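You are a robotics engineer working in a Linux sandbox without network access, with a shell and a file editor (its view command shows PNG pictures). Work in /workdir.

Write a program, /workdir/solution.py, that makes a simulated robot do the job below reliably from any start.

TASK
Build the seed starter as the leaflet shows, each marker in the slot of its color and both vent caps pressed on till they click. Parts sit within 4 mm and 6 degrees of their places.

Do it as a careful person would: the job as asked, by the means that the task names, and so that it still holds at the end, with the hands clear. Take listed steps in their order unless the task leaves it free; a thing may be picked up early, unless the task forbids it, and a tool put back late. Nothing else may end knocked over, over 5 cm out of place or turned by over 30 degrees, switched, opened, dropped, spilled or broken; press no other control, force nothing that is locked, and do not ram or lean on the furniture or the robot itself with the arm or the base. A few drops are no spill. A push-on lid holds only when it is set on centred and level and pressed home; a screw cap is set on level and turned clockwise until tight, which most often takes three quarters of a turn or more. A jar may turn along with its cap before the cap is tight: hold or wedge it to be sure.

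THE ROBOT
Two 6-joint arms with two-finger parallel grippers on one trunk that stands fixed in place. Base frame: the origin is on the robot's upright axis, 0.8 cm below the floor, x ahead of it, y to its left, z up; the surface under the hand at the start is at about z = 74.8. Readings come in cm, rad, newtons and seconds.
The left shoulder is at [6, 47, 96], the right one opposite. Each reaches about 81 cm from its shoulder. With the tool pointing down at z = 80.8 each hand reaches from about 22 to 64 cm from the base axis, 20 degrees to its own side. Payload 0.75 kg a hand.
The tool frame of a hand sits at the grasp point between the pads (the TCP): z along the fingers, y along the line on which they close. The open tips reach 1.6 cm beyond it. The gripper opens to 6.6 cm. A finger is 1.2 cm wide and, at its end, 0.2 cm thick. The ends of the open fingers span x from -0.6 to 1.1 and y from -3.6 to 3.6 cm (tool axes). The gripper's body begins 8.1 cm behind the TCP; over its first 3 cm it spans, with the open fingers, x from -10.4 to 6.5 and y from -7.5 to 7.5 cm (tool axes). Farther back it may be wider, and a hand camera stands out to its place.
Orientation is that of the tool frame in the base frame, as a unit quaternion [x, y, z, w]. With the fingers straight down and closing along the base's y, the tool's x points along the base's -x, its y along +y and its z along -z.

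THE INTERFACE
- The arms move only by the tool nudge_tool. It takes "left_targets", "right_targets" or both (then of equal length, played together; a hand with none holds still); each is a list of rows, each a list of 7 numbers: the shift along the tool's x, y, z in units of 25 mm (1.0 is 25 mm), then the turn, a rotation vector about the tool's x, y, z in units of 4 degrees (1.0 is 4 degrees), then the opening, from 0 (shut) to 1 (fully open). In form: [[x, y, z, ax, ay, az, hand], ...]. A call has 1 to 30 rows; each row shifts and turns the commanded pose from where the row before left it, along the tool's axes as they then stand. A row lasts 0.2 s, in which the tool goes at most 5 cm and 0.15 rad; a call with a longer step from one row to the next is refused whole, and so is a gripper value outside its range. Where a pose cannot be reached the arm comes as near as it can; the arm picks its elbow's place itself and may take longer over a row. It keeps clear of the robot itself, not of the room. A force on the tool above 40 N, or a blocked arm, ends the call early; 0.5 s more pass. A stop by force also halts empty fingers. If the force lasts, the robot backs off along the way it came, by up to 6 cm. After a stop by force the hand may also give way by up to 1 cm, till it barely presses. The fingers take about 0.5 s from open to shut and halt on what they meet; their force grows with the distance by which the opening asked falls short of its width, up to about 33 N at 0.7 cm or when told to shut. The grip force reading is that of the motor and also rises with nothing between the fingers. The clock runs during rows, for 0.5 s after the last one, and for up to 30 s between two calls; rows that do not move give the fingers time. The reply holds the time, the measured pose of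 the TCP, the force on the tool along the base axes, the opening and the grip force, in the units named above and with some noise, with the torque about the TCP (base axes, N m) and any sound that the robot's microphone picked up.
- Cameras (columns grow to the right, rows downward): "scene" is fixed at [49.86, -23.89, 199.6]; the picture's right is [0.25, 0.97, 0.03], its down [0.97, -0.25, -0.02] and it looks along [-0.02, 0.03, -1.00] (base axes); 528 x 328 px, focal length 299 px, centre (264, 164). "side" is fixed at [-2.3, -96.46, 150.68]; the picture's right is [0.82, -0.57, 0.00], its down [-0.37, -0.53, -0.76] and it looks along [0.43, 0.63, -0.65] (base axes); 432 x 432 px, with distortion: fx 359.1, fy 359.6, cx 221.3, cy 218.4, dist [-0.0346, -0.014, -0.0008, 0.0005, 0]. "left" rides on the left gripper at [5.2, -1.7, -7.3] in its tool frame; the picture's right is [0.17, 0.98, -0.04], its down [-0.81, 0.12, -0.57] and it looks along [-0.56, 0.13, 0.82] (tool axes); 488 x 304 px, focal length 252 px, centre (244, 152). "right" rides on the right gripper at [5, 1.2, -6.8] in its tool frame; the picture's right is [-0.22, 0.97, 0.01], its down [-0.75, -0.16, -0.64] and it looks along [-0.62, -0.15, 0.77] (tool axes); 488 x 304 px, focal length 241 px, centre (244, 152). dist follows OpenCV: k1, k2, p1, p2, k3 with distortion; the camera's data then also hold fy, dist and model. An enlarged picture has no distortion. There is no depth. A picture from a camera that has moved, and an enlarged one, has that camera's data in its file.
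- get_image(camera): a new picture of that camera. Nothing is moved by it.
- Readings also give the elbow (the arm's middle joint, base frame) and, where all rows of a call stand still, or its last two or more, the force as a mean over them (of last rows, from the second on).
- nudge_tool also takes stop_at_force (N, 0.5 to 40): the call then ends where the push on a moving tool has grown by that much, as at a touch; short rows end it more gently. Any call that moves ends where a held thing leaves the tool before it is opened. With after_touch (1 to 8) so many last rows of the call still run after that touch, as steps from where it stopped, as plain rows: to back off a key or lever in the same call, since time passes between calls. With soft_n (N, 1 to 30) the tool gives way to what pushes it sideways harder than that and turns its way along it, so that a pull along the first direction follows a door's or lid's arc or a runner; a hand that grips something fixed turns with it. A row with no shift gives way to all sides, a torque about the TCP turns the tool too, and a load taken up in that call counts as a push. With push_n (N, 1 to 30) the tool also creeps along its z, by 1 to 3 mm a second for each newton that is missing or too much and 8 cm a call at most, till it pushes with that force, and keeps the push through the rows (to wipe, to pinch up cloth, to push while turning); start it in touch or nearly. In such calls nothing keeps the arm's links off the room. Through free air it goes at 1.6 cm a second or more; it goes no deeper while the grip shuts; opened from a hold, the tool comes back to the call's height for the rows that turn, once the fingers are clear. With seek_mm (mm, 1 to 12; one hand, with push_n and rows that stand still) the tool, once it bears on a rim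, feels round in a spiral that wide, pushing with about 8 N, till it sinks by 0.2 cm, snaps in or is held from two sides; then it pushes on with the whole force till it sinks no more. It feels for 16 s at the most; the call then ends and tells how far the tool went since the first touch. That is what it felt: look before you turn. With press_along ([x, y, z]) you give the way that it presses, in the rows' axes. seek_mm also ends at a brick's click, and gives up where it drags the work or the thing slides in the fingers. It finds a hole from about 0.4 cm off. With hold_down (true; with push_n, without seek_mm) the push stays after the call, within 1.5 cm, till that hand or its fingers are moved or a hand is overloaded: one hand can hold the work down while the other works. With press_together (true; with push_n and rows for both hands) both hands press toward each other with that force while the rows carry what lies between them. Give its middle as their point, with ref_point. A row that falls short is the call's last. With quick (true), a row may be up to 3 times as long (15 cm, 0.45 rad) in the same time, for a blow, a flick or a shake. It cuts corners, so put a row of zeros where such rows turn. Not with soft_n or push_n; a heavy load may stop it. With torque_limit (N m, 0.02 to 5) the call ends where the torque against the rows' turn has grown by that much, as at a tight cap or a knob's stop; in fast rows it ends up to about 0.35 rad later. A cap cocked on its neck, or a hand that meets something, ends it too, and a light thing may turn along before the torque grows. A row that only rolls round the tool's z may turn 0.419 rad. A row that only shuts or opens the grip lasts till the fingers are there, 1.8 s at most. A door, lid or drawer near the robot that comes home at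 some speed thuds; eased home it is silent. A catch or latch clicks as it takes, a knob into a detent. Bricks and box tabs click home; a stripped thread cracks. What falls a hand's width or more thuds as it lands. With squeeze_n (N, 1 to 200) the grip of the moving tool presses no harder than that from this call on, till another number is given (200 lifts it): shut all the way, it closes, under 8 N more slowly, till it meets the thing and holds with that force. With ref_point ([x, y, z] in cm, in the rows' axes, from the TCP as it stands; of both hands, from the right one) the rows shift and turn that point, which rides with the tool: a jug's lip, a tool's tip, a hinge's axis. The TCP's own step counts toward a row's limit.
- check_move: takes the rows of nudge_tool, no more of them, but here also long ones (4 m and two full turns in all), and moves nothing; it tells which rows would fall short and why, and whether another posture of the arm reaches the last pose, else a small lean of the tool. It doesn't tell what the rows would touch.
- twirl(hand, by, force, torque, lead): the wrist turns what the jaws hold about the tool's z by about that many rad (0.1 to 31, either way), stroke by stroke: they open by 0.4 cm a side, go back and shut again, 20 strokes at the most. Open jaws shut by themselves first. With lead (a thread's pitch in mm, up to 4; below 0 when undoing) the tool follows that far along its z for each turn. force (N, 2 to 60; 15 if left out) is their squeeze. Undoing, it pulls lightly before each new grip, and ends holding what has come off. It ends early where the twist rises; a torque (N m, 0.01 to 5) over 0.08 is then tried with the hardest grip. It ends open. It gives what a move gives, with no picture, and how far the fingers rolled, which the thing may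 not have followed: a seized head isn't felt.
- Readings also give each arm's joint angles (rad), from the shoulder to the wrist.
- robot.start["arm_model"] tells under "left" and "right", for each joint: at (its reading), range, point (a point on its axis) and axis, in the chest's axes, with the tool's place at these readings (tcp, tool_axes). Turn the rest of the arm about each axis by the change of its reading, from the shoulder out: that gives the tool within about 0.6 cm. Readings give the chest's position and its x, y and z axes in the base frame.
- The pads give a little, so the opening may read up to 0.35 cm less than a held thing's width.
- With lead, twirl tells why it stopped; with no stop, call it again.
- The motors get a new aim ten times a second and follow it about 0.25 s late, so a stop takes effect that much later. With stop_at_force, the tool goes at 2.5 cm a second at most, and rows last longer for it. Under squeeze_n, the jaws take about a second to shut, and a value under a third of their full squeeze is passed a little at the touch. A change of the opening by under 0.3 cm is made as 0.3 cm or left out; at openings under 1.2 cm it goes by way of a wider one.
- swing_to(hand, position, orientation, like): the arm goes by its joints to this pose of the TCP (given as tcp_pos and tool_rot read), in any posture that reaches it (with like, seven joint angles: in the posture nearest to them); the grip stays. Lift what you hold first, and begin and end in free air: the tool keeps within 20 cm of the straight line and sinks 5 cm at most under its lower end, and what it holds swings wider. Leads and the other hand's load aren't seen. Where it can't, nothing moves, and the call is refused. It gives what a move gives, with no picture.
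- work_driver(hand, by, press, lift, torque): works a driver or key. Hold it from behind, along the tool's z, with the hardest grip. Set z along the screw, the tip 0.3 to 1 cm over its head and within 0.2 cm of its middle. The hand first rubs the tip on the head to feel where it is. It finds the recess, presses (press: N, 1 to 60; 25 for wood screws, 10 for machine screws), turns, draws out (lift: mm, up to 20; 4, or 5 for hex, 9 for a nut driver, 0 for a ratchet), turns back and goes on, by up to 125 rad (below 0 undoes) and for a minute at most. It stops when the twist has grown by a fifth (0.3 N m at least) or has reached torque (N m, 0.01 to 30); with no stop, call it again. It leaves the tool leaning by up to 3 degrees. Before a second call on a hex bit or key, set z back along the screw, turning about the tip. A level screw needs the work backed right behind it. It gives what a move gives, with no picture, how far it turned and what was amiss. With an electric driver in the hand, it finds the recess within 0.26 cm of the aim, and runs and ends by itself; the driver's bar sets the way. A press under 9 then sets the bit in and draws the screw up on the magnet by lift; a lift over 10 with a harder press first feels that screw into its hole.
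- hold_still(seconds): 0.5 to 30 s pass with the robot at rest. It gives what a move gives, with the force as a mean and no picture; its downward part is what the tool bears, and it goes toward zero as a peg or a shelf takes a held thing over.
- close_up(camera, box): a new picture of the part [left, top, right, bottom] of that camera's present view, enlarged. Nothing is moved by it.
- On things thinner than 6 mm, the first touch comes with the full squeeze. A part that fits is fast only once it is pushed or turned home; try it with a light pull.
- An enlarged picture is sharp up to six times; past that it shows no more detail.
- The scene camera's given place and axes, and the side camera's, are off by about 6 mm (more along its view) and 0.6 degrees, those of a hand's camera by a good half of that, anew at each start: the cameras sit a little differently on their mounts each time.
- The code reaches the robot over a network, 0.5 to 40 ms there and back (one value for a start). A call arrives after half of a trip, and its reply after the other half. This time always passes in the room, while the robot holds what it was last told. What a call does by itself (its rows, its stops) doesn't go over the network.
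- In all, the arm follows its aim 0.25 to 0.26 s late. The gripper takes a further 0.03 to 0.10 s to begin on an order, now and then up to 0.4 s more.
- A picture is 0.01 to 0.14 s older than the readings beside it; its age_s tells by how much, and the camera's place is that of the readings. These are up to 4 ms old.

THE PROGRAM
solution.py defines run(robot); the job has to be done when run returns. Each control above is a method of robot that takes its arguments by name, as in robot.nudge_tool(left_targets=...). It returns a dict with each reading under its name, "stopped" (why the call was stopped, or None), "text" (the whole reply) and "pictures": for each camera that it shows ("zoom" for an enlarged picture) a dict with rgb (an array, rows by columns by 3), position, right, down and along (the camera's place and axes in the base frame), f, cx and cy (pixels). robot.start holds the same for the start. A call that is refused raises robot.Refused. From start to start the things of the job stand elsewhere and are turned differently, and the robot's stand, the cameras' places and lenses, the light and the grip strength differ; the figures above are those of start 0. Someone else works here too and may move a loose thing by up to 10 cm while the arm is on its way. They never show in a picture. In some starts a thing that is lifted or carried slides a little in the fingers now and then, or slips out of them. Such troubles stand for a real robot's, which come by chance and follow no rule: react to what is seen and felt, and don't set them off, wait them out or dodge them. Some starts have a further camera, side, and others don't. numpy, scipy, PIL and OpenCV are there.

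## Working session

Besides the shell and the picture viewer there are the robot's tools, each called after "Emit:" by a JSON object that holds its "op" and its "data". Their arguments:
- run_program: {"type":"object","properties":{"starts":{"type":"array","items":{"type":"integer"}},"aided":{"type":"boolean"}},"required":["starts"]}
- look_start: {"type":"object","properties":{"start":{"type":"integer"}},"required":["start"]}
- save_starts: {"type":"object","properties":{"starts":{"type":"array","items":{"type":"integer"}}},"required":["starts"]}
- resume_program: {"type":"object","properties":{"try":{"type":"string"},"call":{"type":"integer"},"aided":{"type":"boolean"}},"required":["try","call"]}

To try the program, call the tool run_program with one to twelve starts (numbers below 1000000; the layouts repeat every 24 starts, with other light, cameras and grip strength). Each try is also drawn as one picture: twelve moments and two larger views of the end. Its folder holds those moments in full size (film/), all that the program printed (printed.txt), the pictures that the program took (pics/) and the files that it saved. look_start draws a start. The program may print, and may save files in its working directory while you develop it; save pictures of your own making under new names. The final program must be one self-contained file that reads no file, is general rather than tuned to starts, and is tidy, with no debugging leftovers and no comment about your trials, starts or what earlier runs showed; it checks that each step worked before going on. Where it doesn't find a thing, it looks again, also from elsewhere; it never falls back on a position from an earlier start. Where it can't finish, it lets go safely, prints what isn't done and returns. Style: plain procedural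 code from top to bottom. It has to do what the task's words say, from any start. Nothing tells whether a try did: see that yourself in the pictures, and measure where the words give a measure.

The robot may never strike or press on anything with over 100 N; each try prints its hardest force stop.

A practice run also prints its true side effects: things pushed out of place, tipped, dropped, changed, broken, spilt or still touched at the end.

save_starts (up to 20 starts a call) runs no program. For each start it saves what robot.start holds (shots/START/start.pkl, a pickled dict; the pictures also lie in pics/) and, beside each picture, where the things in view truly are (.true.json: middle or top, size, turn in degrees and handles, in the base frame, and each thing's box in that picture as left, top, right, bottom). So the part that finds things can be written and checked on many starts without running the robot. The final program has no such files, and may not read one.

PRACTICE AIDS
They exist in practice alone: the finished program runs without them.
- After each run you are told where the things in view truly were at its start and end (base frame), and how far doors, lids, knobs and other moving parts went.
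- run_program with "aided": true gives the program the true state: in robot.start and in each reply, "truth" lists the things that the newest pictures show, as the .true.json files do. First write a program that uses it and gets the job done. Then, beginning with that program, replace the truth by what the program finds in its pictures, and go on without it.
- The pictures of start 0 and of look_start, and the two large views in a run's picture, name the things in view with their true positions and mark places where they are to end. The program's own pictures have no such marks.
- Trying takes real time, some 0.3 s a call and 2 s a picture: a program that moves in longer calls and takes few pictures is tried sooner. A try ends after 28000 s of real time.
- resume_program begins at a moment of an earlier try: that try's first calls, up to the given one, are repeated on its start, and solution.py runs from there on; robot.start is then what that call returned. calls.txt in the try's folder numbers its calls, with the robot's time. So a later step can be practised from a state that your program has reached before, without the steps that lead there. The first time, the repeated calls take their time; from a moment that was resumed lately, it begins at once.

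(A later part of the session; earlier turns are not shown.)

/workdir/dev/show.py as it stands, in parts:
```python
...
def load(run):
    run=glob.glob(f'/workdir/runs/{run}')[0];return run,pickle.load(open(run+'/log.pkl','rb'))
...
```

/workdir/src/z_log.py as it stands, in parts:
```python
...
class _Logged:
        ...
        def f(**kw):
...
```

```bash
cd /workdir && W=130 ./t 032_3 "PICK dome" 120
```

```text
621 PICK dome right [72 -20] lean .62 w 1.51 to 0
623 fit#452 spot .83 58 [-.14 -.02 .28] [.1 .1 .1]
625 fit#453 spot .90 80 [-.02 .01 -.01] [-.1 .1 0]
627 picked width 1.54
629 fit#454 load .91 50 [.07 0 .12] [-.1 .1 .3]
631 fit#456 load .79 53 [-.03 .01 0] [0 .2 .3]
632 fit#458 recheck .92 33 [.13 .2 0] [0 0 .1]
639 pecks 4 bite [.34 0 -.17] [-5 -6 2]
640 TEXT the right : [.1, .08, -.05]
640 felt [1.01 -.12 .36 -.01 -.05 -.01] [-2 -2 9]
644 fit#459 load .87 54 [-.04 .02 .03] [.1 .1 .5]
645 fit#461 recheck .89 34 [.06 -.02 0] [0 0 -.2]
653 pecks 5 bite [.41 -.02 -.19] [-6 -8 2]
654 TEXT the right : [.12, .08, -.06]
654 felt [1.04 -.14 .33 0 -.04 0] [-2 -2 9]
658 fit#462 load .82 54 [-.03 .02 .05] [.1 0 .2]
659 fit#464 recheck .84 31 [.03 -.04 0] [0 0 -.3]
665 pecks 3 bite [.23 .02 -.16] [-6 -7 4]
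666 TEXT the right : [-.27, .3, -.52]
666 felt [.99 .04 -.08 -.03 -.07 -.03] [0 -2 9]
667 fit#465 load .64 38 [-.65 .14 .1] [1.1 4.2 .3]
667 seated [.44 .18 -.01 -.01 0 -.02]
671 confirm .92 [.04 .22 -.03] .01
671 place ok
683 SURVEY 22
683 PICK cap left [49 15] lean .25 w 3.13 to 1
685 fit#469 spot .71 40 [-.07 -.11 .02] [0 0 0]
687 fit#470 spot .98 45 [-.01 .02 .05] [0 0 0]
691 picked width 2.98
693 fit#471 load 1.00 39 [-.01 .03 -.01] [1.3 -.2 0]
696 fit#473 load .93 84 [0 0 -.01] [.5 -.2 0]
696 fit#475 spot_host .94 171 [.2 -.05 -.19] [0 -.2 .1]
696 fit#476 hand .83 115 [.03 .02 .04] [0 0 0]
704 pecks 5 bite [0 -.24 .19] [-6 6 4]
705 TEXT the left : [-.2, .19, -.08]
705 felt [0 -.17 .92 -.04 .01 .01] [1 0 10]
710 fit#477 load .72 73 [.01 .03 .01] [3.5 -.9 0]
710 fit#479 spot_host .90 80 [.14 -.23 -.18] [.1 -.1 .4]
710 fit#480 hand .81 79 [0 .02 .03] [0 0 0]
719 pecks 6 bite [-.15 -.32 .21] [-7 7 5]
720 TEXT the left : [.04, .03, -.06]
720 felt [-.2 -.5 .95 -.03 .02 -.03] [0 0 10]
725 fit#481 load .80 95 [0 .01 -.02] [3.5 -1 0]
725 fit#483 spot_host .86 77 [.07 -.04 -.17] [.1 -.1 .1]
725 fit#484 hand .89 95 [0 .02 .03] [0 0 0]
736 pecks 8 bite [-.14 -.28 .15] [-7 7 4]
737 TEXT the left : [-.11, .2, -.09]
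737 felt [-.06 -.29 .88 -.05 .02 0] [1 -1 10]
742 fit#485 load .87 112 [0 .02 -.02] [4.7 -1.3 0]
742 fit#487 spot_host .98 91 [.03 -.12 -.22] [0 -.4 .1]
742 fit#488 hand .91 82 [0 .03 .03] [0 0 0]
745 fit#489 load .81 69 [0 -.02 0] [-.4 .1 0]
745 fit#491 spot_host .92 94 [.01 .1 -.17] [0 0 -.7]
745 fit#492 hand .90 123 [.01 .03 .04] [0 0 0]
754 pecks 6 bite [-.2 -.34 .15] [-8 6 5]
755 TEXT the left : [-.05, .13, -.1]
755 felt [-.17 -.45 .86 -.05 .02 0] [0 0 10]
760 fit#493 load .83 105 [0 .01 -.02] [4.3 -1.2 0]
760 fit#495 spot_host .92 92 [.2 -.12 -.26] [-.1 -.3 .7]
760 fit#496 hand .87 84 [-.01 .04 .04] [0 0 0]
767 pecks 4 bite [-.17 -.43 .19] [-6 8 6]
768 TEXT the left : [-.03, .11, -.1]
768 felt [-.14 -.49 .9 -.05 .02 0] [0 0 10]
773 fit#497 load .60 74 [0 .04 -.01] [3.6 -.9 -.1]
773 fit#499 spot_host .94 96 [.11 .24 -.22] [-.1 -.4 .3]
773 fit#500 hand .84 87 [.01 .05 .04] [0 0 0]
780 pecks 4 bite [-.14 -.31 .1] [-5 6 5]
781 TEXT the left : [-.06, .09, -.09]
781 felt [-.18 -.43 .84 -.05 .03 -.02] [0 0 10]
783 place FAILED
784 TEXT stop 17 (left hand): the force on the tool passed its limit at 42 N (the readings are from after the stop); the command
784 set_down FAILED
785 TEXT stop 1 (left hand): the force on the tool changed by as much as was asked; the commanded pose now lies on the row's lin
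800 SURVEY 21
800 PICK cap right [43 -32] lean .13 w 3.13 to 0
802 fit#501 spot .72 38 [-.01 .1 0] [0 0 0]
804 fit#502 spot .93 38 [0 -.02 0] [0 0 0]
806 picked width 3.00
808 fit#503 load 1.00 35 [.1 -.03 0] [-.3 -1.1 0]
811 fit#505 load .72 60 [-.01 .01 .01] [.5 .8 0]
811 fit#507 spot_host .98 127 [.17 -.01 -.07] [.2 -.1 -.1]
811 fit#508 hand .80 102 [-.03 .02 .05] [0 0 0]
821 pecks 7 bite [.19 .01 -.29] [-3 -3 2]
822 down [.26 .03 .05] [3 2 8]
826 fit#511 spot_host .88 64 [.18 -.01 -.18] [.1 -.2 0]
826 confirm .97 [.02 .1 .23] .01
833 pecks 4 bite [.13 .14 -.12] [-6 -9 4]
834 pressed [.05 .18 -.19] [0 0 11]
835 TEXT heard: snap
835 pressed [.09 .13 -.27] [5 4 17]
839 fit#514 spot_host .90 65 [.27 0 -.16] [.1 -.1 0]
839 confirm .91 [.02 .09 .12] .01
839 press_home ok
839 place ok
851 SURVEY 21
862 SURVEY 21
873 SURVEY 21
884 SURVEY 21
895 SURVEY 21
906 SURVEY 21
907 END real 1968 cpu 106
```

View /workdir/runs/032_start3/film.png

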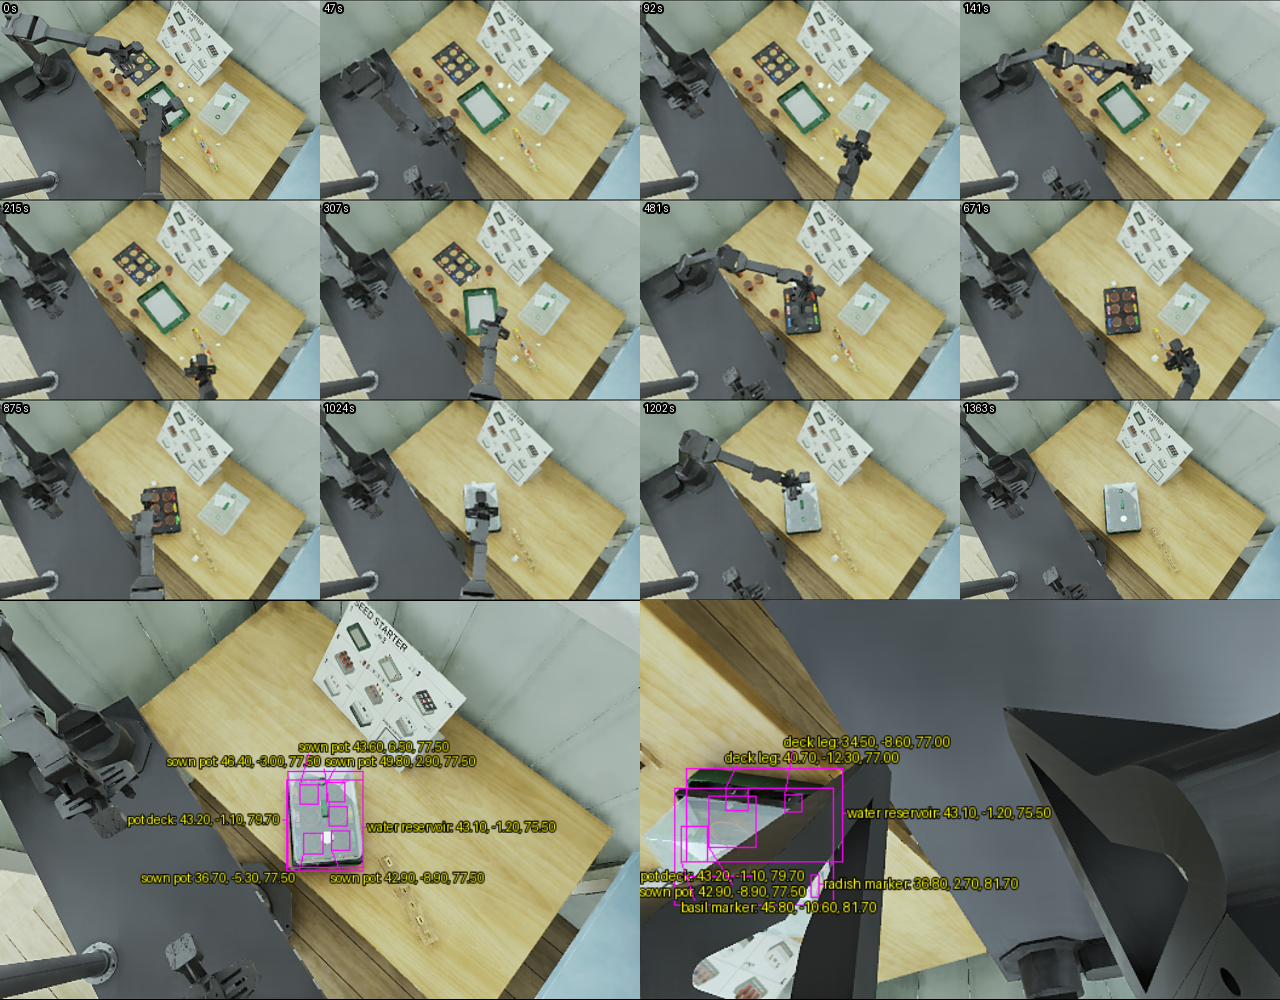

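```bash
cd /workdir && cat dev/show.py | head -60; python3 dev/show.py 032_3 473 476 477 480 485 488
```

```text
"""show.py RUN fit... : draws the fits (prior green, result magenta, screens cyan); 'p12' is a plain picture"""
from dims import *
def load(run):
    run=glob.glob(f'/workdir/runs/{run}')[0];return run,pickle.load(open(run+'/log.pkl','rb'))
def picof(run,L,i,**k):
    d=dict(list(L['log'][i-1]['r']['pictures'].values())[0])
    ids=[j+1 for j,c in enumerate(L['log']) if c.get('r',{}).get('pictures')]
    fs=sorted((f for f in glob.glob(run+'/pics/*.png') if not os.path.basename(f).startswith('000')),key=lambda f:int(os.path.basename(f).split('_')[0]))
    d['rgb']=np.array(Image.open(fs[ids.index(i)-len(ids)]).convert('RGB'));return dict(make_picture(d),**k)
def picsof(run,L,f):return [picof(run,L,p['id'],place=p['place'],screens=p['screens']) for p in f['pics']]
def paintfit(p,shape,T0,T1,k=1):
    im=cv2.resize(p['rgb'].astype(np.uint8),None,fx=k,fy=k,interpolation=cv2.INTER_CUBIC)
    for s in p['screens']:cv2.polylines(im,[np.int32(((s[1]+.5)*k).clip(-3000,3000))],True,(0,255,255),1)
    for T,c,sp in((T0,(255,255,0),9),(T1,(255,0,255),3)):
        for q in trace(p,shape,T,sp/k)[1]:
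            u,v=((q+.5)*k-.5).round().astype(int);im[v:v+1+(sp>5),u:u+1+(sp>5)]=c
    return im
def sheet(ims,cols=3,out='/workdir/pics/a.png'):
    h,w=np.max([i.shape[:2] for i in ims],0);cols=min(cols,len(ims));S=np.zeros((h*-(-len(ims)//cols),w*cols,3),np.uint8)
    for n,i in enumerate(ims):S[n//cols*h:,n%cols*w:][:i.shape[0],:i.shape[1]]=i
    Image.fromarray(S).save(out)
def worldof(L,n=-1):
    w=pickle.loads(L['worlds'][n][1]);w['scene']=dict(make_picture(L['start']['pictures']['scene']),place=w['eye']);w['reserved']=np.zeros(MAP_CELLS,np.uint8);return w
if __name__=='__main__':
    ims=[]
    for a in sys.argv[1:]:
        if '_' in a:run,L=load(a.replace('_','_start'));continue
        if a[0]=='p':new=[picof(run,L,int(a[1:]))['rgb'].astype(np.uint8)]
        else:
            f=L['fits'][int(a.rstrip('zw'))];ps=picsof(run,L,f);ps=ps[-1:] if a[-1]=='z' else ps[:1] if a[-1]=='w' else ps
            new=[paintfit(p,f['shape'],f['T'],f['r']['pose']) for p in ps]
        for im in new:ims.append(cv2.putText(im,a,(3,14),0,.5,(255,0,0),1))
    sheet(ims)
```

View /workdir/pics/a.png

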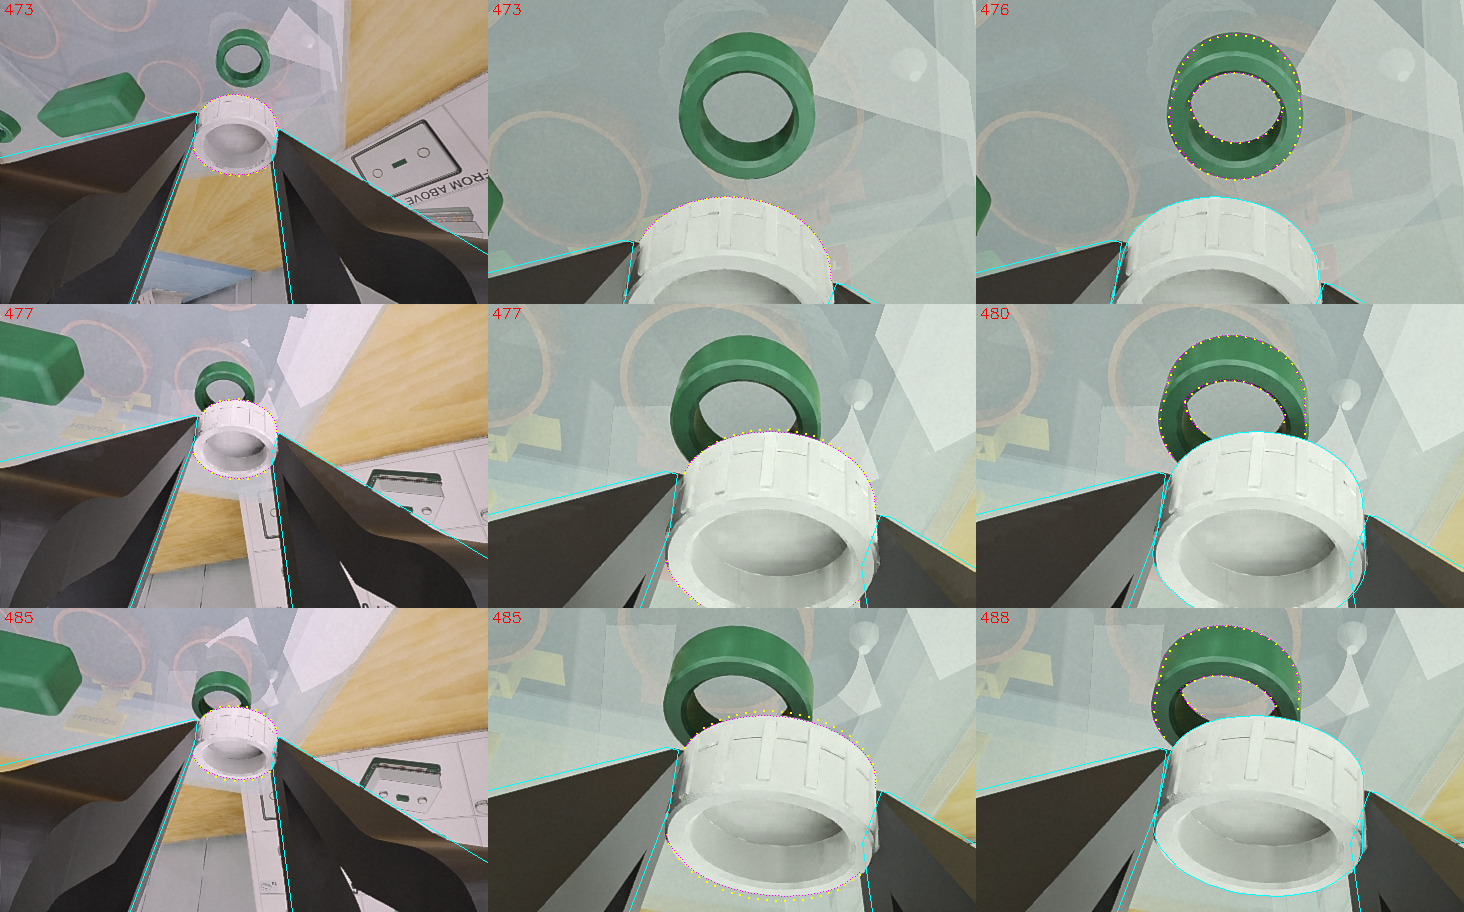

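```bash
cd /workdir && W=130 ./t 032_3 "PICK cap" 24
```

```text
96 PICK cap left [61 5] lean .62 w 3.13 to None
98 fit#42 spot .73 36 [-.11 .07 -.2] [0 0 0]
100 fit#43 spot 1.00 44 [.02 .01 -.05] [0 0 0]
102 picked width 3.02
104 fit#44 load .59 22 [.06 -.03 .04] [0 .4 0]
106 fit#46 load 1.00 37 [.02 -.01 -.01] [-.1 -.1 0]
111 set_down ok
111 PICK cap right [61 -5] lean .62 w 3.13 to None
114 fit#48 spot .73 35 [.02 -.11 -.08] [0 0 0]
116 fit#49 spot 1.00 39 [-.01 -.02 .03] [0 0 0]
119 picked width 2.98
121 fit#50 load .91 31 [.1 .04 .12] [.2 -.2 -.1]
123 fit#52 load 1.00 34 [-.01 0 0] [-.3 .5 0]
128 set_down ok
128 PICK reservoir right [45 0] lean .13 w .61 to None
130 fit#54 spot .79 236 [-.08 -.03 .03] [0 .2 -.1]
132 fit#55 spot .76 149 [-.01 0 .09] [0 .3 -.3]
134 picked width .36
135 slid [.2 .56 .24 0 0 .02] [-2 -5 0]
151 SURVEY 22
151 slide ok
151 PICK leg right [37 -28] lean .62 w 1.41 to 2
153 fit#56 spot .87 33 [-.06 .05 -.08] [0 -.1 0]
155 fit#57 spot .98 45 [0 -.02 0] [0 0 0]
```

```bash
cd /workdir && python3 dev/show.py 032_3 42 43 44 46 469 470 48 50 502
```

```text
(no output)
```

View /workdir/pics/a.png

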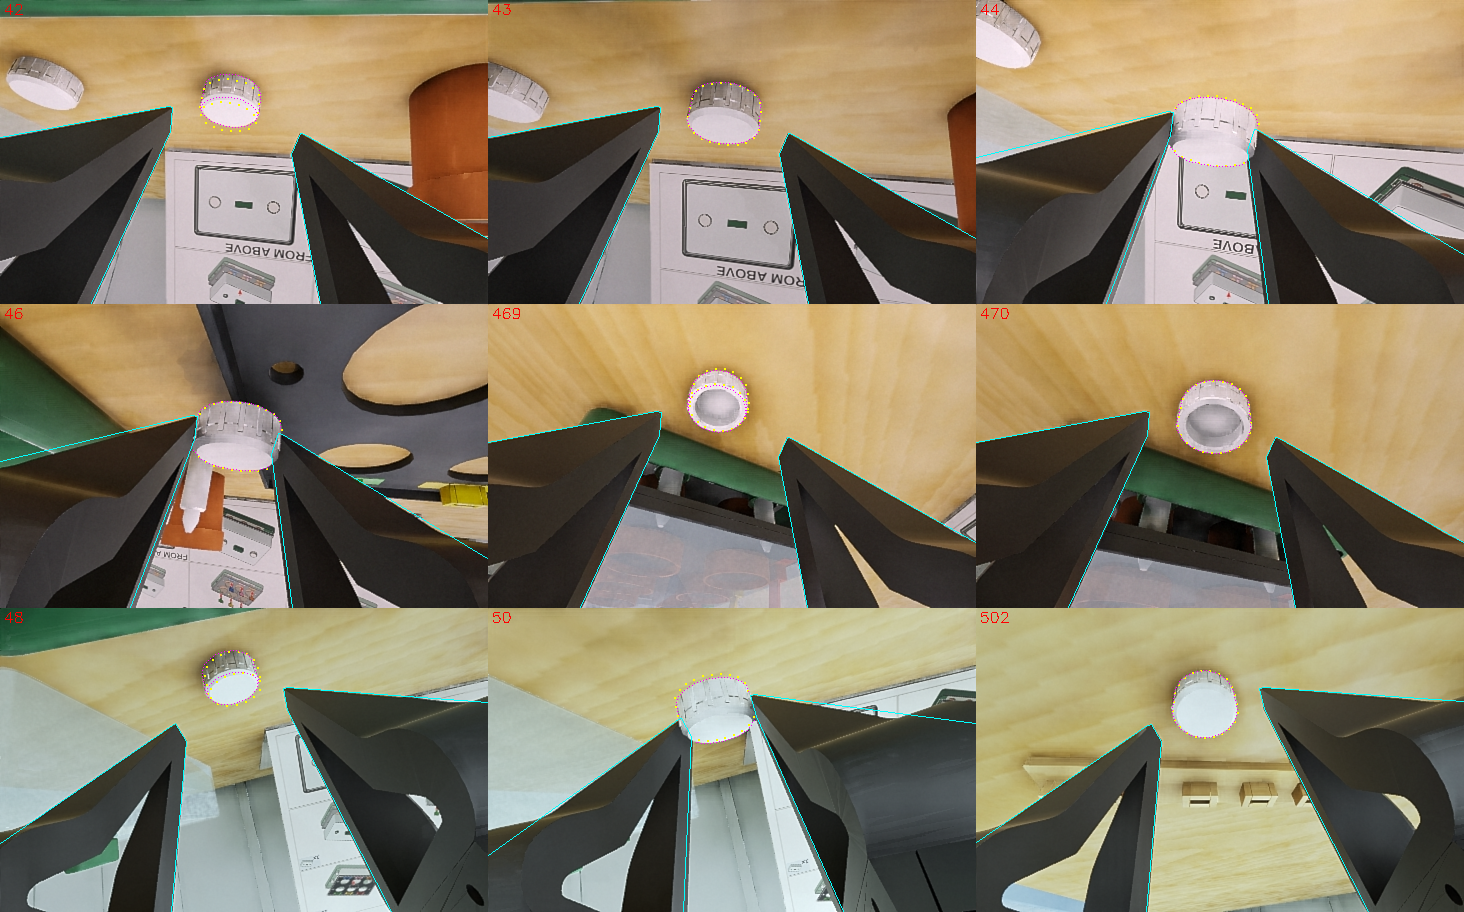

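```bash
cd /workdir && grep SURVEY runs/032_start3/trace.txt | head -12; cat dev/resurvey.py; python3 - <<'E'
import pickle,numpy as np
np.set_printoptions(precision=2,suppress=True,linewidth=200)
L=pickle.load(open('/workdir/runs/032_start3/log.pkl','rb'))
for n,w in L['worlds']:
    w=pickle.loads(w); print(n,[t['pose'][:3,3] for t in w['things'] if t['kind']=='cap']) if 90<n<260 or n>600 and n<700 else 0
for i in range(104,112):
    c=L['log'][i]; r=c['r']
    if c['name']=='nudge_tool': print(i+1,len(c['kw'].get('left_targets',[])),r['left_tcp_pos'],r['left_width'],r['left_force'])
E
```

```text
19 SURVEY 22
70 SURVEY 22 pot(27,19)
81 SURVEY 22
151 SURVEY 22
255 SURVEY 22 cap(49,19)
294 SURVEY 22 cap(49,15)
443 SURVEY 22
619 SURVEY 22
683 SURVEY 22
800 SURVEY 21
851 SURVEY 21
862 SURVEY 21
"""resurvey.py RUN CALL: repeats the survey that ended at this call, from the world before it"""
from show import *
import time
def view_at(run,L,w,call):
    ids=[];i=call
    while L['log'][i-1]['name']=='close_up':ids.insert(0,i);i-=1
    v=top_view([picof(run,L,i,place=w['eye']) for i in ids],w['table']);contrast_maps(v);return v
def drawworld(w,v,mid=None,half=220):
    im=v['rgb'].astype(np.uint8)
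    for th in w['things']:
        if th['kind']!='rack' and not th.get('host'):
            for p in trace(v,shape_of(w,th),pose_of(th),4)[1]:cv2.circle(im,tuple(p.round().astype(int).tolist()),1,(255,0,255) if th.get('fallen') else (0,255,255),-1)
    if mid is not None:
        u,x=project(v,mid).astype(int);im=np.pad(im,((half,half),(half,half),(0,0)))[x:x+2*half,u:u+2*half]
    return im
96 [array([61.41,  5.17, 74.07]), array([60.89, -5.17, 74.07])]
111 [array([60.89, -5.17, 74.07]), array([47.5 , 20.  , 74.07])]
128 [array([47.5 , 20.  , 74.07]), array([ 42.5 , -32.5 ,  74.07])]
151 [array([ 42.68, -32.2 ,  74.07]), array([47.5 , 20.  , 74.07])]
151 [array([ 42.68, -32.2 ,  74.07]), array([47.5 , 20.  , 74.07])]
175 [array([ 42.68, -32.2 ,  74.07]), array([47.5 , 20.  , 74.07])]
197 [array([ 42.68, -32.2 ,  74.07]), array([47.5 , 20.  , 74.07])]
218 [array([ 42.68, -32.2 ,  74.07]), array([47.5 , 20.  , 74.07])]
255 [array([ 42.69, -32.19,  74.07]), array([48.66, 19.35, 74.07])]
257 [array([ 42.69, -32.19,  74.07]), array([48.66, 19.35, 74.07])]
619 [array([ 42.7 , -32.19,  74.07]), array([48.99, 15.36, 74.07])]
621 [array([ 42.7 , -32.19,  74.07]), array([48.99, 15.36, 74.07])]
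683 [array([ 42.7 , -32.19,  74.08]), array([48.99, 15.36, 74.07])]
683 [array([ 42.7 , -32.19,  74.08]), array([48.99, 15.36, 74.07])]
105 23 [47.06, 19.63, 77.05] 3.02 [-4.4, 3.3, 4.7]
107 2 [47.27, 19.37, 77.06] 3.02 [-3.4, 4.1, 8.8]
108 5 [47.96, 18.87, 76.94] 3.02 [-7.9, 5.8, 19.9]
109 2 [48.02, 18.78, 77.02] 3.02 [2.0, -0.8, -0.7]
110 4 [48.0, 18.78, 77.0] 4.32 [-0.7, 0.9, -1.2]
111 6 [45.37, 19.44, 80.6] 4.32 [5.5, -3.8, -5.0]
112 24 [5.82, 21.96, 101.87] 4.32 [0.6, -4.9, 2.1]
```

```bash
cd /workdir && python3 - <<'E'
import pickle,numpy as np,glob
np.set_printoptions(precision=2,suppress=True,linewidth=200)
for d in sorted(glob.glob('runs/032*')+glob.glob('runs/031*')):
    try:L=pickle.load(open(d+'/log.pkl','rb'))
    except Exception: continue
    for n,w in L['worlds'][3:4]:
        w=pickle.loads(w); print(d,n,[(t['kind'],round(t['pose'][2,3]-w['table'],2)) for t in w['things'] if t['kind'] in('deck','reservoir','dome')])
E
W=130 ./t 032_4 "PICK red" 30 | tail -12;  W=130 ./t 032_19 "PICK deck" 50
```

```text
runs/031_start11 76 [('reservoir', np.float64(-0.02)), ('deck', np.float64(-0.34)), ('dome', np.float64(-0.23))]
runs/031_start16 75 [('reservoir', np.float64(-0.0)), ('deck', np.float64(-0.25)), ('dome', np.float64(-0.46))]
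runs/031_start18 75 [('reservoir', np.float64(-0.01)), ('deck', np.float64(-0.46)), ('dome', np.float64(-0.25))]
runs/031_start19 87 [('reservoir', np.float64(0.0)), ('deck', np.float64(-0.24)), ('dome', np.float64(-0.01))]
runs/031_start3 81 [('reservoir', np.float64(0.03)), ('deck', np.float64(-0.49)), ('dome', np.float64(-0.36))]
runs/031_start6 78 [('reservoir', np.float64(0.0)), ('deck', np.float64(-0.53)), ('dome', np.float64(-0.45))]
runs/032_start11 76 [('reservoir', np.float64(-0.0)), ('deck', np.float64(-0.33)), ('dome', np.float64(-0.24))]
runs/032_start18 75 [('reservoir', np.float64(-0.01)), ('deck', np.float64(-0.46)), ('dome', np.float64(-0.25))]
runs/032_start19 106 [('reservoir', np.float64(0.02)), ('deck', np.float64(-0.24)), ('dome', np.float64(-0.1))]
runs/032_start3 81 [('reservoir', np.float64(0.03)), ('deck', np.float64(-0.5)), ('dome', np.float64(-0.36))]
runs/032_start4 80 [('reservoir', np.float64(0.01)), ('deck', np.float64(-0.48)), ('dome', np.float64(-0.05))]
runs/032_start5 71 [('reservoir', np.float64(0.0)), ('dome', np.float64(-0.11)), ('deck', np.float64(-0.01))]
820 fit#610 spot_host .64 227 [-.08 -.12 .03] [-.2 -.2 -.8]
820 confirm .74 [.1 .01 -.28] .07
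820 place ok
833 SURVEY 22
845 SURVEY 22
857 SURVEY 22
869 SURVEY 22
881 SURVEY 22
893 SURVEY 22
905 SURVEY 22
917 SURVEY 22
918 END real 1575 cpu 299
351 PICK deck left [72 15] lean .38 w 1.00 to None
354 fit#127 spot .95 186 [.13 -.23 .15] [-.2 0 -.4]
357 fit#128 spot .96 161 [-.04 .01 .03] [-.2 -.1 0]
361 picked width .95
362 slid [.14 -.18 -.15 -.01 0 0] [1 -1 5]
378 SURVEY 22
378 slide ok
380 fit#129 spot_host .89 145 [-.16 .12 .46] [0 .4 0]
380 PICK deck left [68 19] lean .50 w 5.02 to 0
382 fit#130 spot .93 295 [.11 -.14 -.04] [0 0 0]
385 fit#131 spot .95 259 [.01 -.01 .03] [-.1 0 0]
387 picked width 4.94
389 fit#132 load .95 194 [.02 .03 .03] [-.1 -.1 .1]
391 fit#134 load .94 187 [.01 0 0] [0 -.1 -.1]
392 fit#136 recheck .99 132 [.03 -.05 0] [0 0 -.1]
403 pecks 8 bite [.06 .04 -.62] [-9 14 0]
404 down [.15 .31 -.08] [1 -3 3]
405 fit#137 load .91 188 [0 -.01 0] [-.3 0 0]
405 seated [.13 .32 -.03 0 0 0]
411 place FAILED
423 SURVEY 22 deck(44,-7) deck z1.8 t.12
425 fit#143 spot_host .43 60 [-.61 .24 .78] [-.1 .2 0]
425 PICK deck right [44 -7] lean .13 w .80 to 0
427 fit#144 spot .19 66 [-1.33 -.93 -.18] [.6 -2.2 -1.6]
427 PICK FAILED width 2.58
439 SURVEY 21
450 SURVEY 21
461 SURVEY 21
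472 SURVEY 21
483 SURVEY 21
494 SURVEY 21
495 END real 788 cpu 182
```

```bash
cd /workdir && python3 dev/show.py 032_19 137 138 139 140 141 144; python3 - <<'E'
import pickle,numpy as np
L=pickle.load(open('/workdir/runs/032_start19/log.pkl','rb'))
for k in range(137,145):f=L['fits'][k];print(k,f['who'],f['at'],round(f['r']['share'],2),f['r']['count'])
E
```

```text
137 inspect_load 405 0.91 188
138 inspect_load 405 0.91 181
139 <genexpr> 409 0.25 77
140 <genexpr> 409 0.25 75
141 <genexpr> 411 0.21 61
142 <genexpr> 411 0.24 70
143 spot_host 425 0.43 60
144 spot 427 0.19 66
```

View /workdir/pics/a.png

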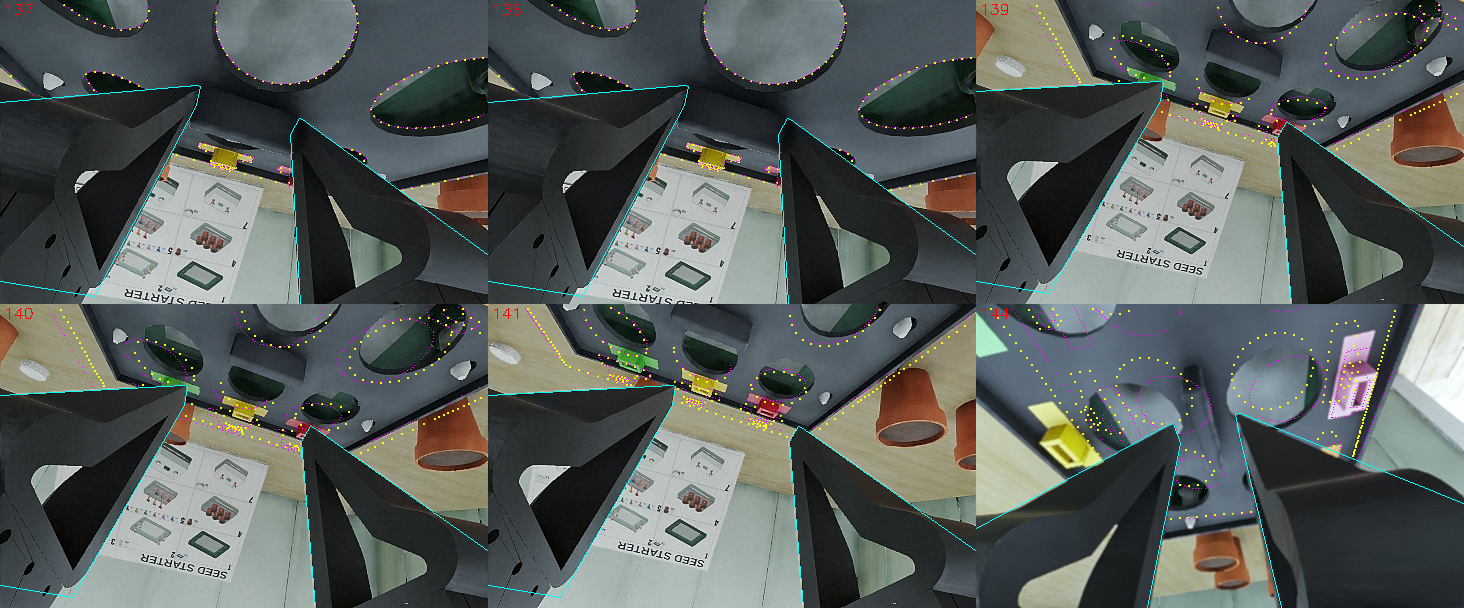

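```bash
cd /workdir && W=150 ./t 032_5 "PICK deck" 14;  W=150 ./t 032_5 "PICK lime" 60 "spot "
```

```text
329 PICK deck left [53 38] lean .13 w .75 to 0
331 fit#126 spot .94 365 [.15 -.02 -.12] [-.1 0 .1]
333 fit#127 spot .97 328 [-.01 .03 .01] [0 0 0]
335 picked width .67
337 fit#128 load .97 299 [.02 -.01 -.02] [.1 -.2 0]
339 fit#130 load .89 284 [.01 0 -.01] [.1 0 0]
340 fit#132 recheck .98 115 [0 .03 0] [0 0 -.1]
345 pecks 2 bite [.09 -.21 -.2] [-1 0 1]
346 TEXT the left : [-.09, .11, -.08]
346 felt [.07 -.18 -.08 -.03 -.02 -.01] [-1 1 9]
347 fit#133 load .94 314 [-.03 .05 .02] [1.4 .8 .2]
347 seated [.1 -.16 -.05 -.01 0 0]
351 confirm .89 [-.01 -.13 -.02] .00
351 place ok
502 PICK lime right [50 -30] lean .38 w .28 to 0
508 picked width .17
510 fit#205 load .93 25 [-.19 -.02 .04] [0 .8 -.6]
513 fit#221 load .98 87 [-.02 0 0] [0 -.1 -.4]
513 fit#237 spot_host .59 237 [.07 -.11 -.14] [0 -.1 0]
513 fit#238 hand .08 8 [.01 -.01 0] [0 0 0]
518 pecks 2 bite [.05 -.02 -.54] [-5 -12 1]
519 down [-.14 -.21 -.1] [2 3 4]
521 fit#239 load .97 71 [.21 -.04 .01] [-.7 -2.9 -.3]
521 fit#240 spot_host .56 219 [-.09 .09 -.07] [.1 -.1 -.5]
521 fit#241 hand .11 7 [.02 .13 0] [0 0 0]
521 fit#242 hand .19 6 [0 0 0] [0 0 0]
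521 seated [.08 -.08 -.18 -.01 -.04 .01]
526 fit#247 spot_host .64 278 [-.05 -.09 -.14] [.3 0 0]
526 confirm .92 [-.1 -.04 -.2] .10
526 place ok
526 PICK lime left [35 7] lean .13 w .28 to 2
534 picked width .17
536 fit#250 load .85 23 [-.01 -.04 .01] [-.3 .1 0]
539 fit#273 SLID .85 55 [-.44 -.1 0] [-1.5 6.3 -.3]
539 fit#282 spot_host .33 77 [-.96 -.09 .02] [0 0 -3.4]
540 fit#283 recheck .39 170 [1.91 .04 0] [0 0 -2.7]
543 fit#284 load .85 56 [.09 .01 .01] [0 -1 -.4]
543 fit#300 spot_host .34 85 [-1.02 -.13 .29] [-.2 .1 -2.6]
544 fit#301 recheck .30 133 [1.77 -.06 0] [0 0 -2]
547 fit#302 load .88 60 [.02 0 0] [0 -.3 -.7]
547 fit#318 spot_host .33 79 [-.28 1 .44] [-.2 .1 -3.1]
548 fit#319 recheck .24 112 [11.03 .61 0] [0 0 -.4]
552 fit#327 SLID .70 62 [-.01 -.06 -.01] [-.6 -.4 2.7]
552 fit#336 spot_host .08 34 [1.1 .65 .12] [-.1 .2 1]
553 fit#337 recheck .13 34 [.42 1.56 0] [0 0 -4.7]
556 fit#338 load .95 78 [0 0 -.02] [-.1 0 2.3]
556 fit#354 spot_host .07 30 [.26 1.02 .07] [0 .2 .5]
557 fit#355 recheck .18 42 [1.23 9.43 0] [0 0 17.5]
560 fit#356 load .88 60 [.01 .05 -.01] [.7 .1 -1]
560 fit#372 spot_host .06 28 [-1.14 -.39 .19] [-.1 .3 .4]
561 fit#373 recheck .30 39 [0 12.5 0] [0 0 -17.7]
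564 fit#374 load .86 60 [.04 -.02 0] [-.3 -.8 .3]
564 fit#390 spot_host .07 32 [-1.49 -.2 -.15] [.1 -.1 .9]
565 fit#391 recheck .10 27 [-1.41 1.25 0] [0 0 13.7]
568 fit#392 load .94 68 [.01 .02 0] [.1 -.4 .6]
568 fit#408 spot_host .09 39 [-1.35 .28 .03] [-.3 0 2.7]
569 fit#409 recheck .15 38 [-.48 1.8 0] [0 0 16.2]
572 fit#410 load .84 71 [.02 .04 0] [.7 0 -1.2]
572 fit#426 spot_host .07 29 [-.84 .8 .11] [0 0 1.1]
573 fit#427 recheck .13 31 [1.38 11.39 0] [0 0 15.9]
573 place FAILED
575 fit#434 SLID .92 22 [-.47 -.02 .02] [.1 7 0]
579 TEXT stop 4 (left hand): the force on the tool passed its limit at 40 N (the readings are from after the stop); the commanded pose is now the me
582 set_down ok
591 SURVEY 22 cap(41,-18)
591 PICK yellow left [45 -11] lean .62 w .28 to 1
593 PICK FAILED width 2.06
602 SURVEY 22 rack(44,-17) red(46,-23) yellow(42,-12) orange(43,-16) pink(48,-26) blue(45,-19)
602 PICK yellow left [42 -12] lean .50 w .28 to 1
610 picked width .17
612 fit#454 SLID .61 22 [-.26 -.01 -.01] [.2 4.3 -.4]
615 fit#475 SLID .85 111 [1.37 -.01 .25] [.1 -19.1 .5]
615 fit#479 spot_host .01 3 [1.17 .01 .07] [0 0 .3]
616 fit#480 recheck .05 18 [1.42 6.22 0] [0 0 5]
```

View /workdir/runs/032_start5/film.png

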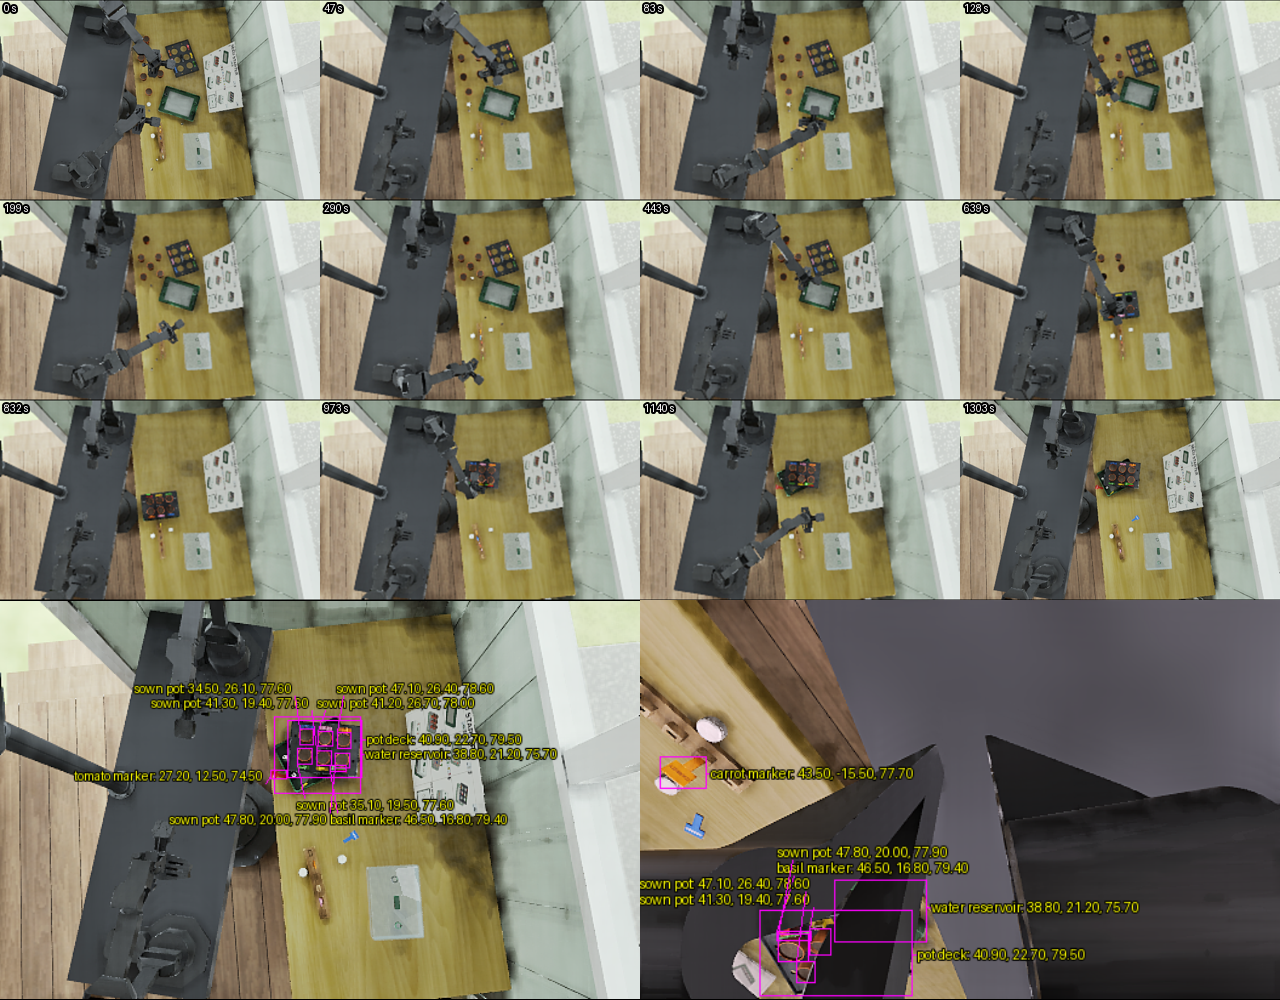

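```bash
cd /workdir && python3 dev/show.py 032_5 237 248 249 250 282 283 318 319 336 337 354 355;  python3 - <<'E'
import pickle,numpy as np
np.set_printoptions(precision=2,suppress=True,linewidth=200)
L=pickle.load(open('/workdir/runs/032_start5/log.pkl','rb'))
for i in range(526,556):
    c=L['log'][i]; r=c['r']
    if c['name']=='nudge_tool': print(i+1,len(c['kw'].get('left_targets',[])),r['left_tcp_pos'],r['left_width'],r['left_force'])
E
```

```text
527 0 [4.81, 22.2, 102.08] 5.83 [0.2, -4.5, 1.6]
528 19 [34.23, 7.47, 88.44] 2.03 [-5.0, 5.4, -0.5]
530 5 [34.53, 7.49, 86.06] 2.03 [0.4, -0.9, 1.5]
532 5 [34.95, 7.82, 83.99] 2.03 [-2.7, 0.9, 2.4]
533 2 [35.02, 7.75, 84.05] 2.03 [-4.9, 5.1, 0.9]
534 4 [35.08, 7.72, 84.07] 0.17 [-3.1, 4.2, 1.4]
535 6 [35.09, 7.77, 86.48] 0.17 [0.4, -1.5, -6.5]
537 11 [46.22, 10.62, 87.29] 0.17 [-3.0, -0.2, 0.8]
541 6 [46.66, 10.97, 87.63] 0.17 [-10.7, 5.8, -1.8]
545 4 [46.95, 12.24, 87.75] 0.17 [6.8, -8.4, -4.1]
549 30 [47.31, 13.19, 87.89] 0.23 [-8.9, 6.2, -2.3]
550 7 [47.3, 12.97, 87.96] 0.23 [0.2, -2.1, -0.8]
554 6 [46.9, 12.17, 87.83] 0.23 [-8.4, 6.5, -1.7]
```

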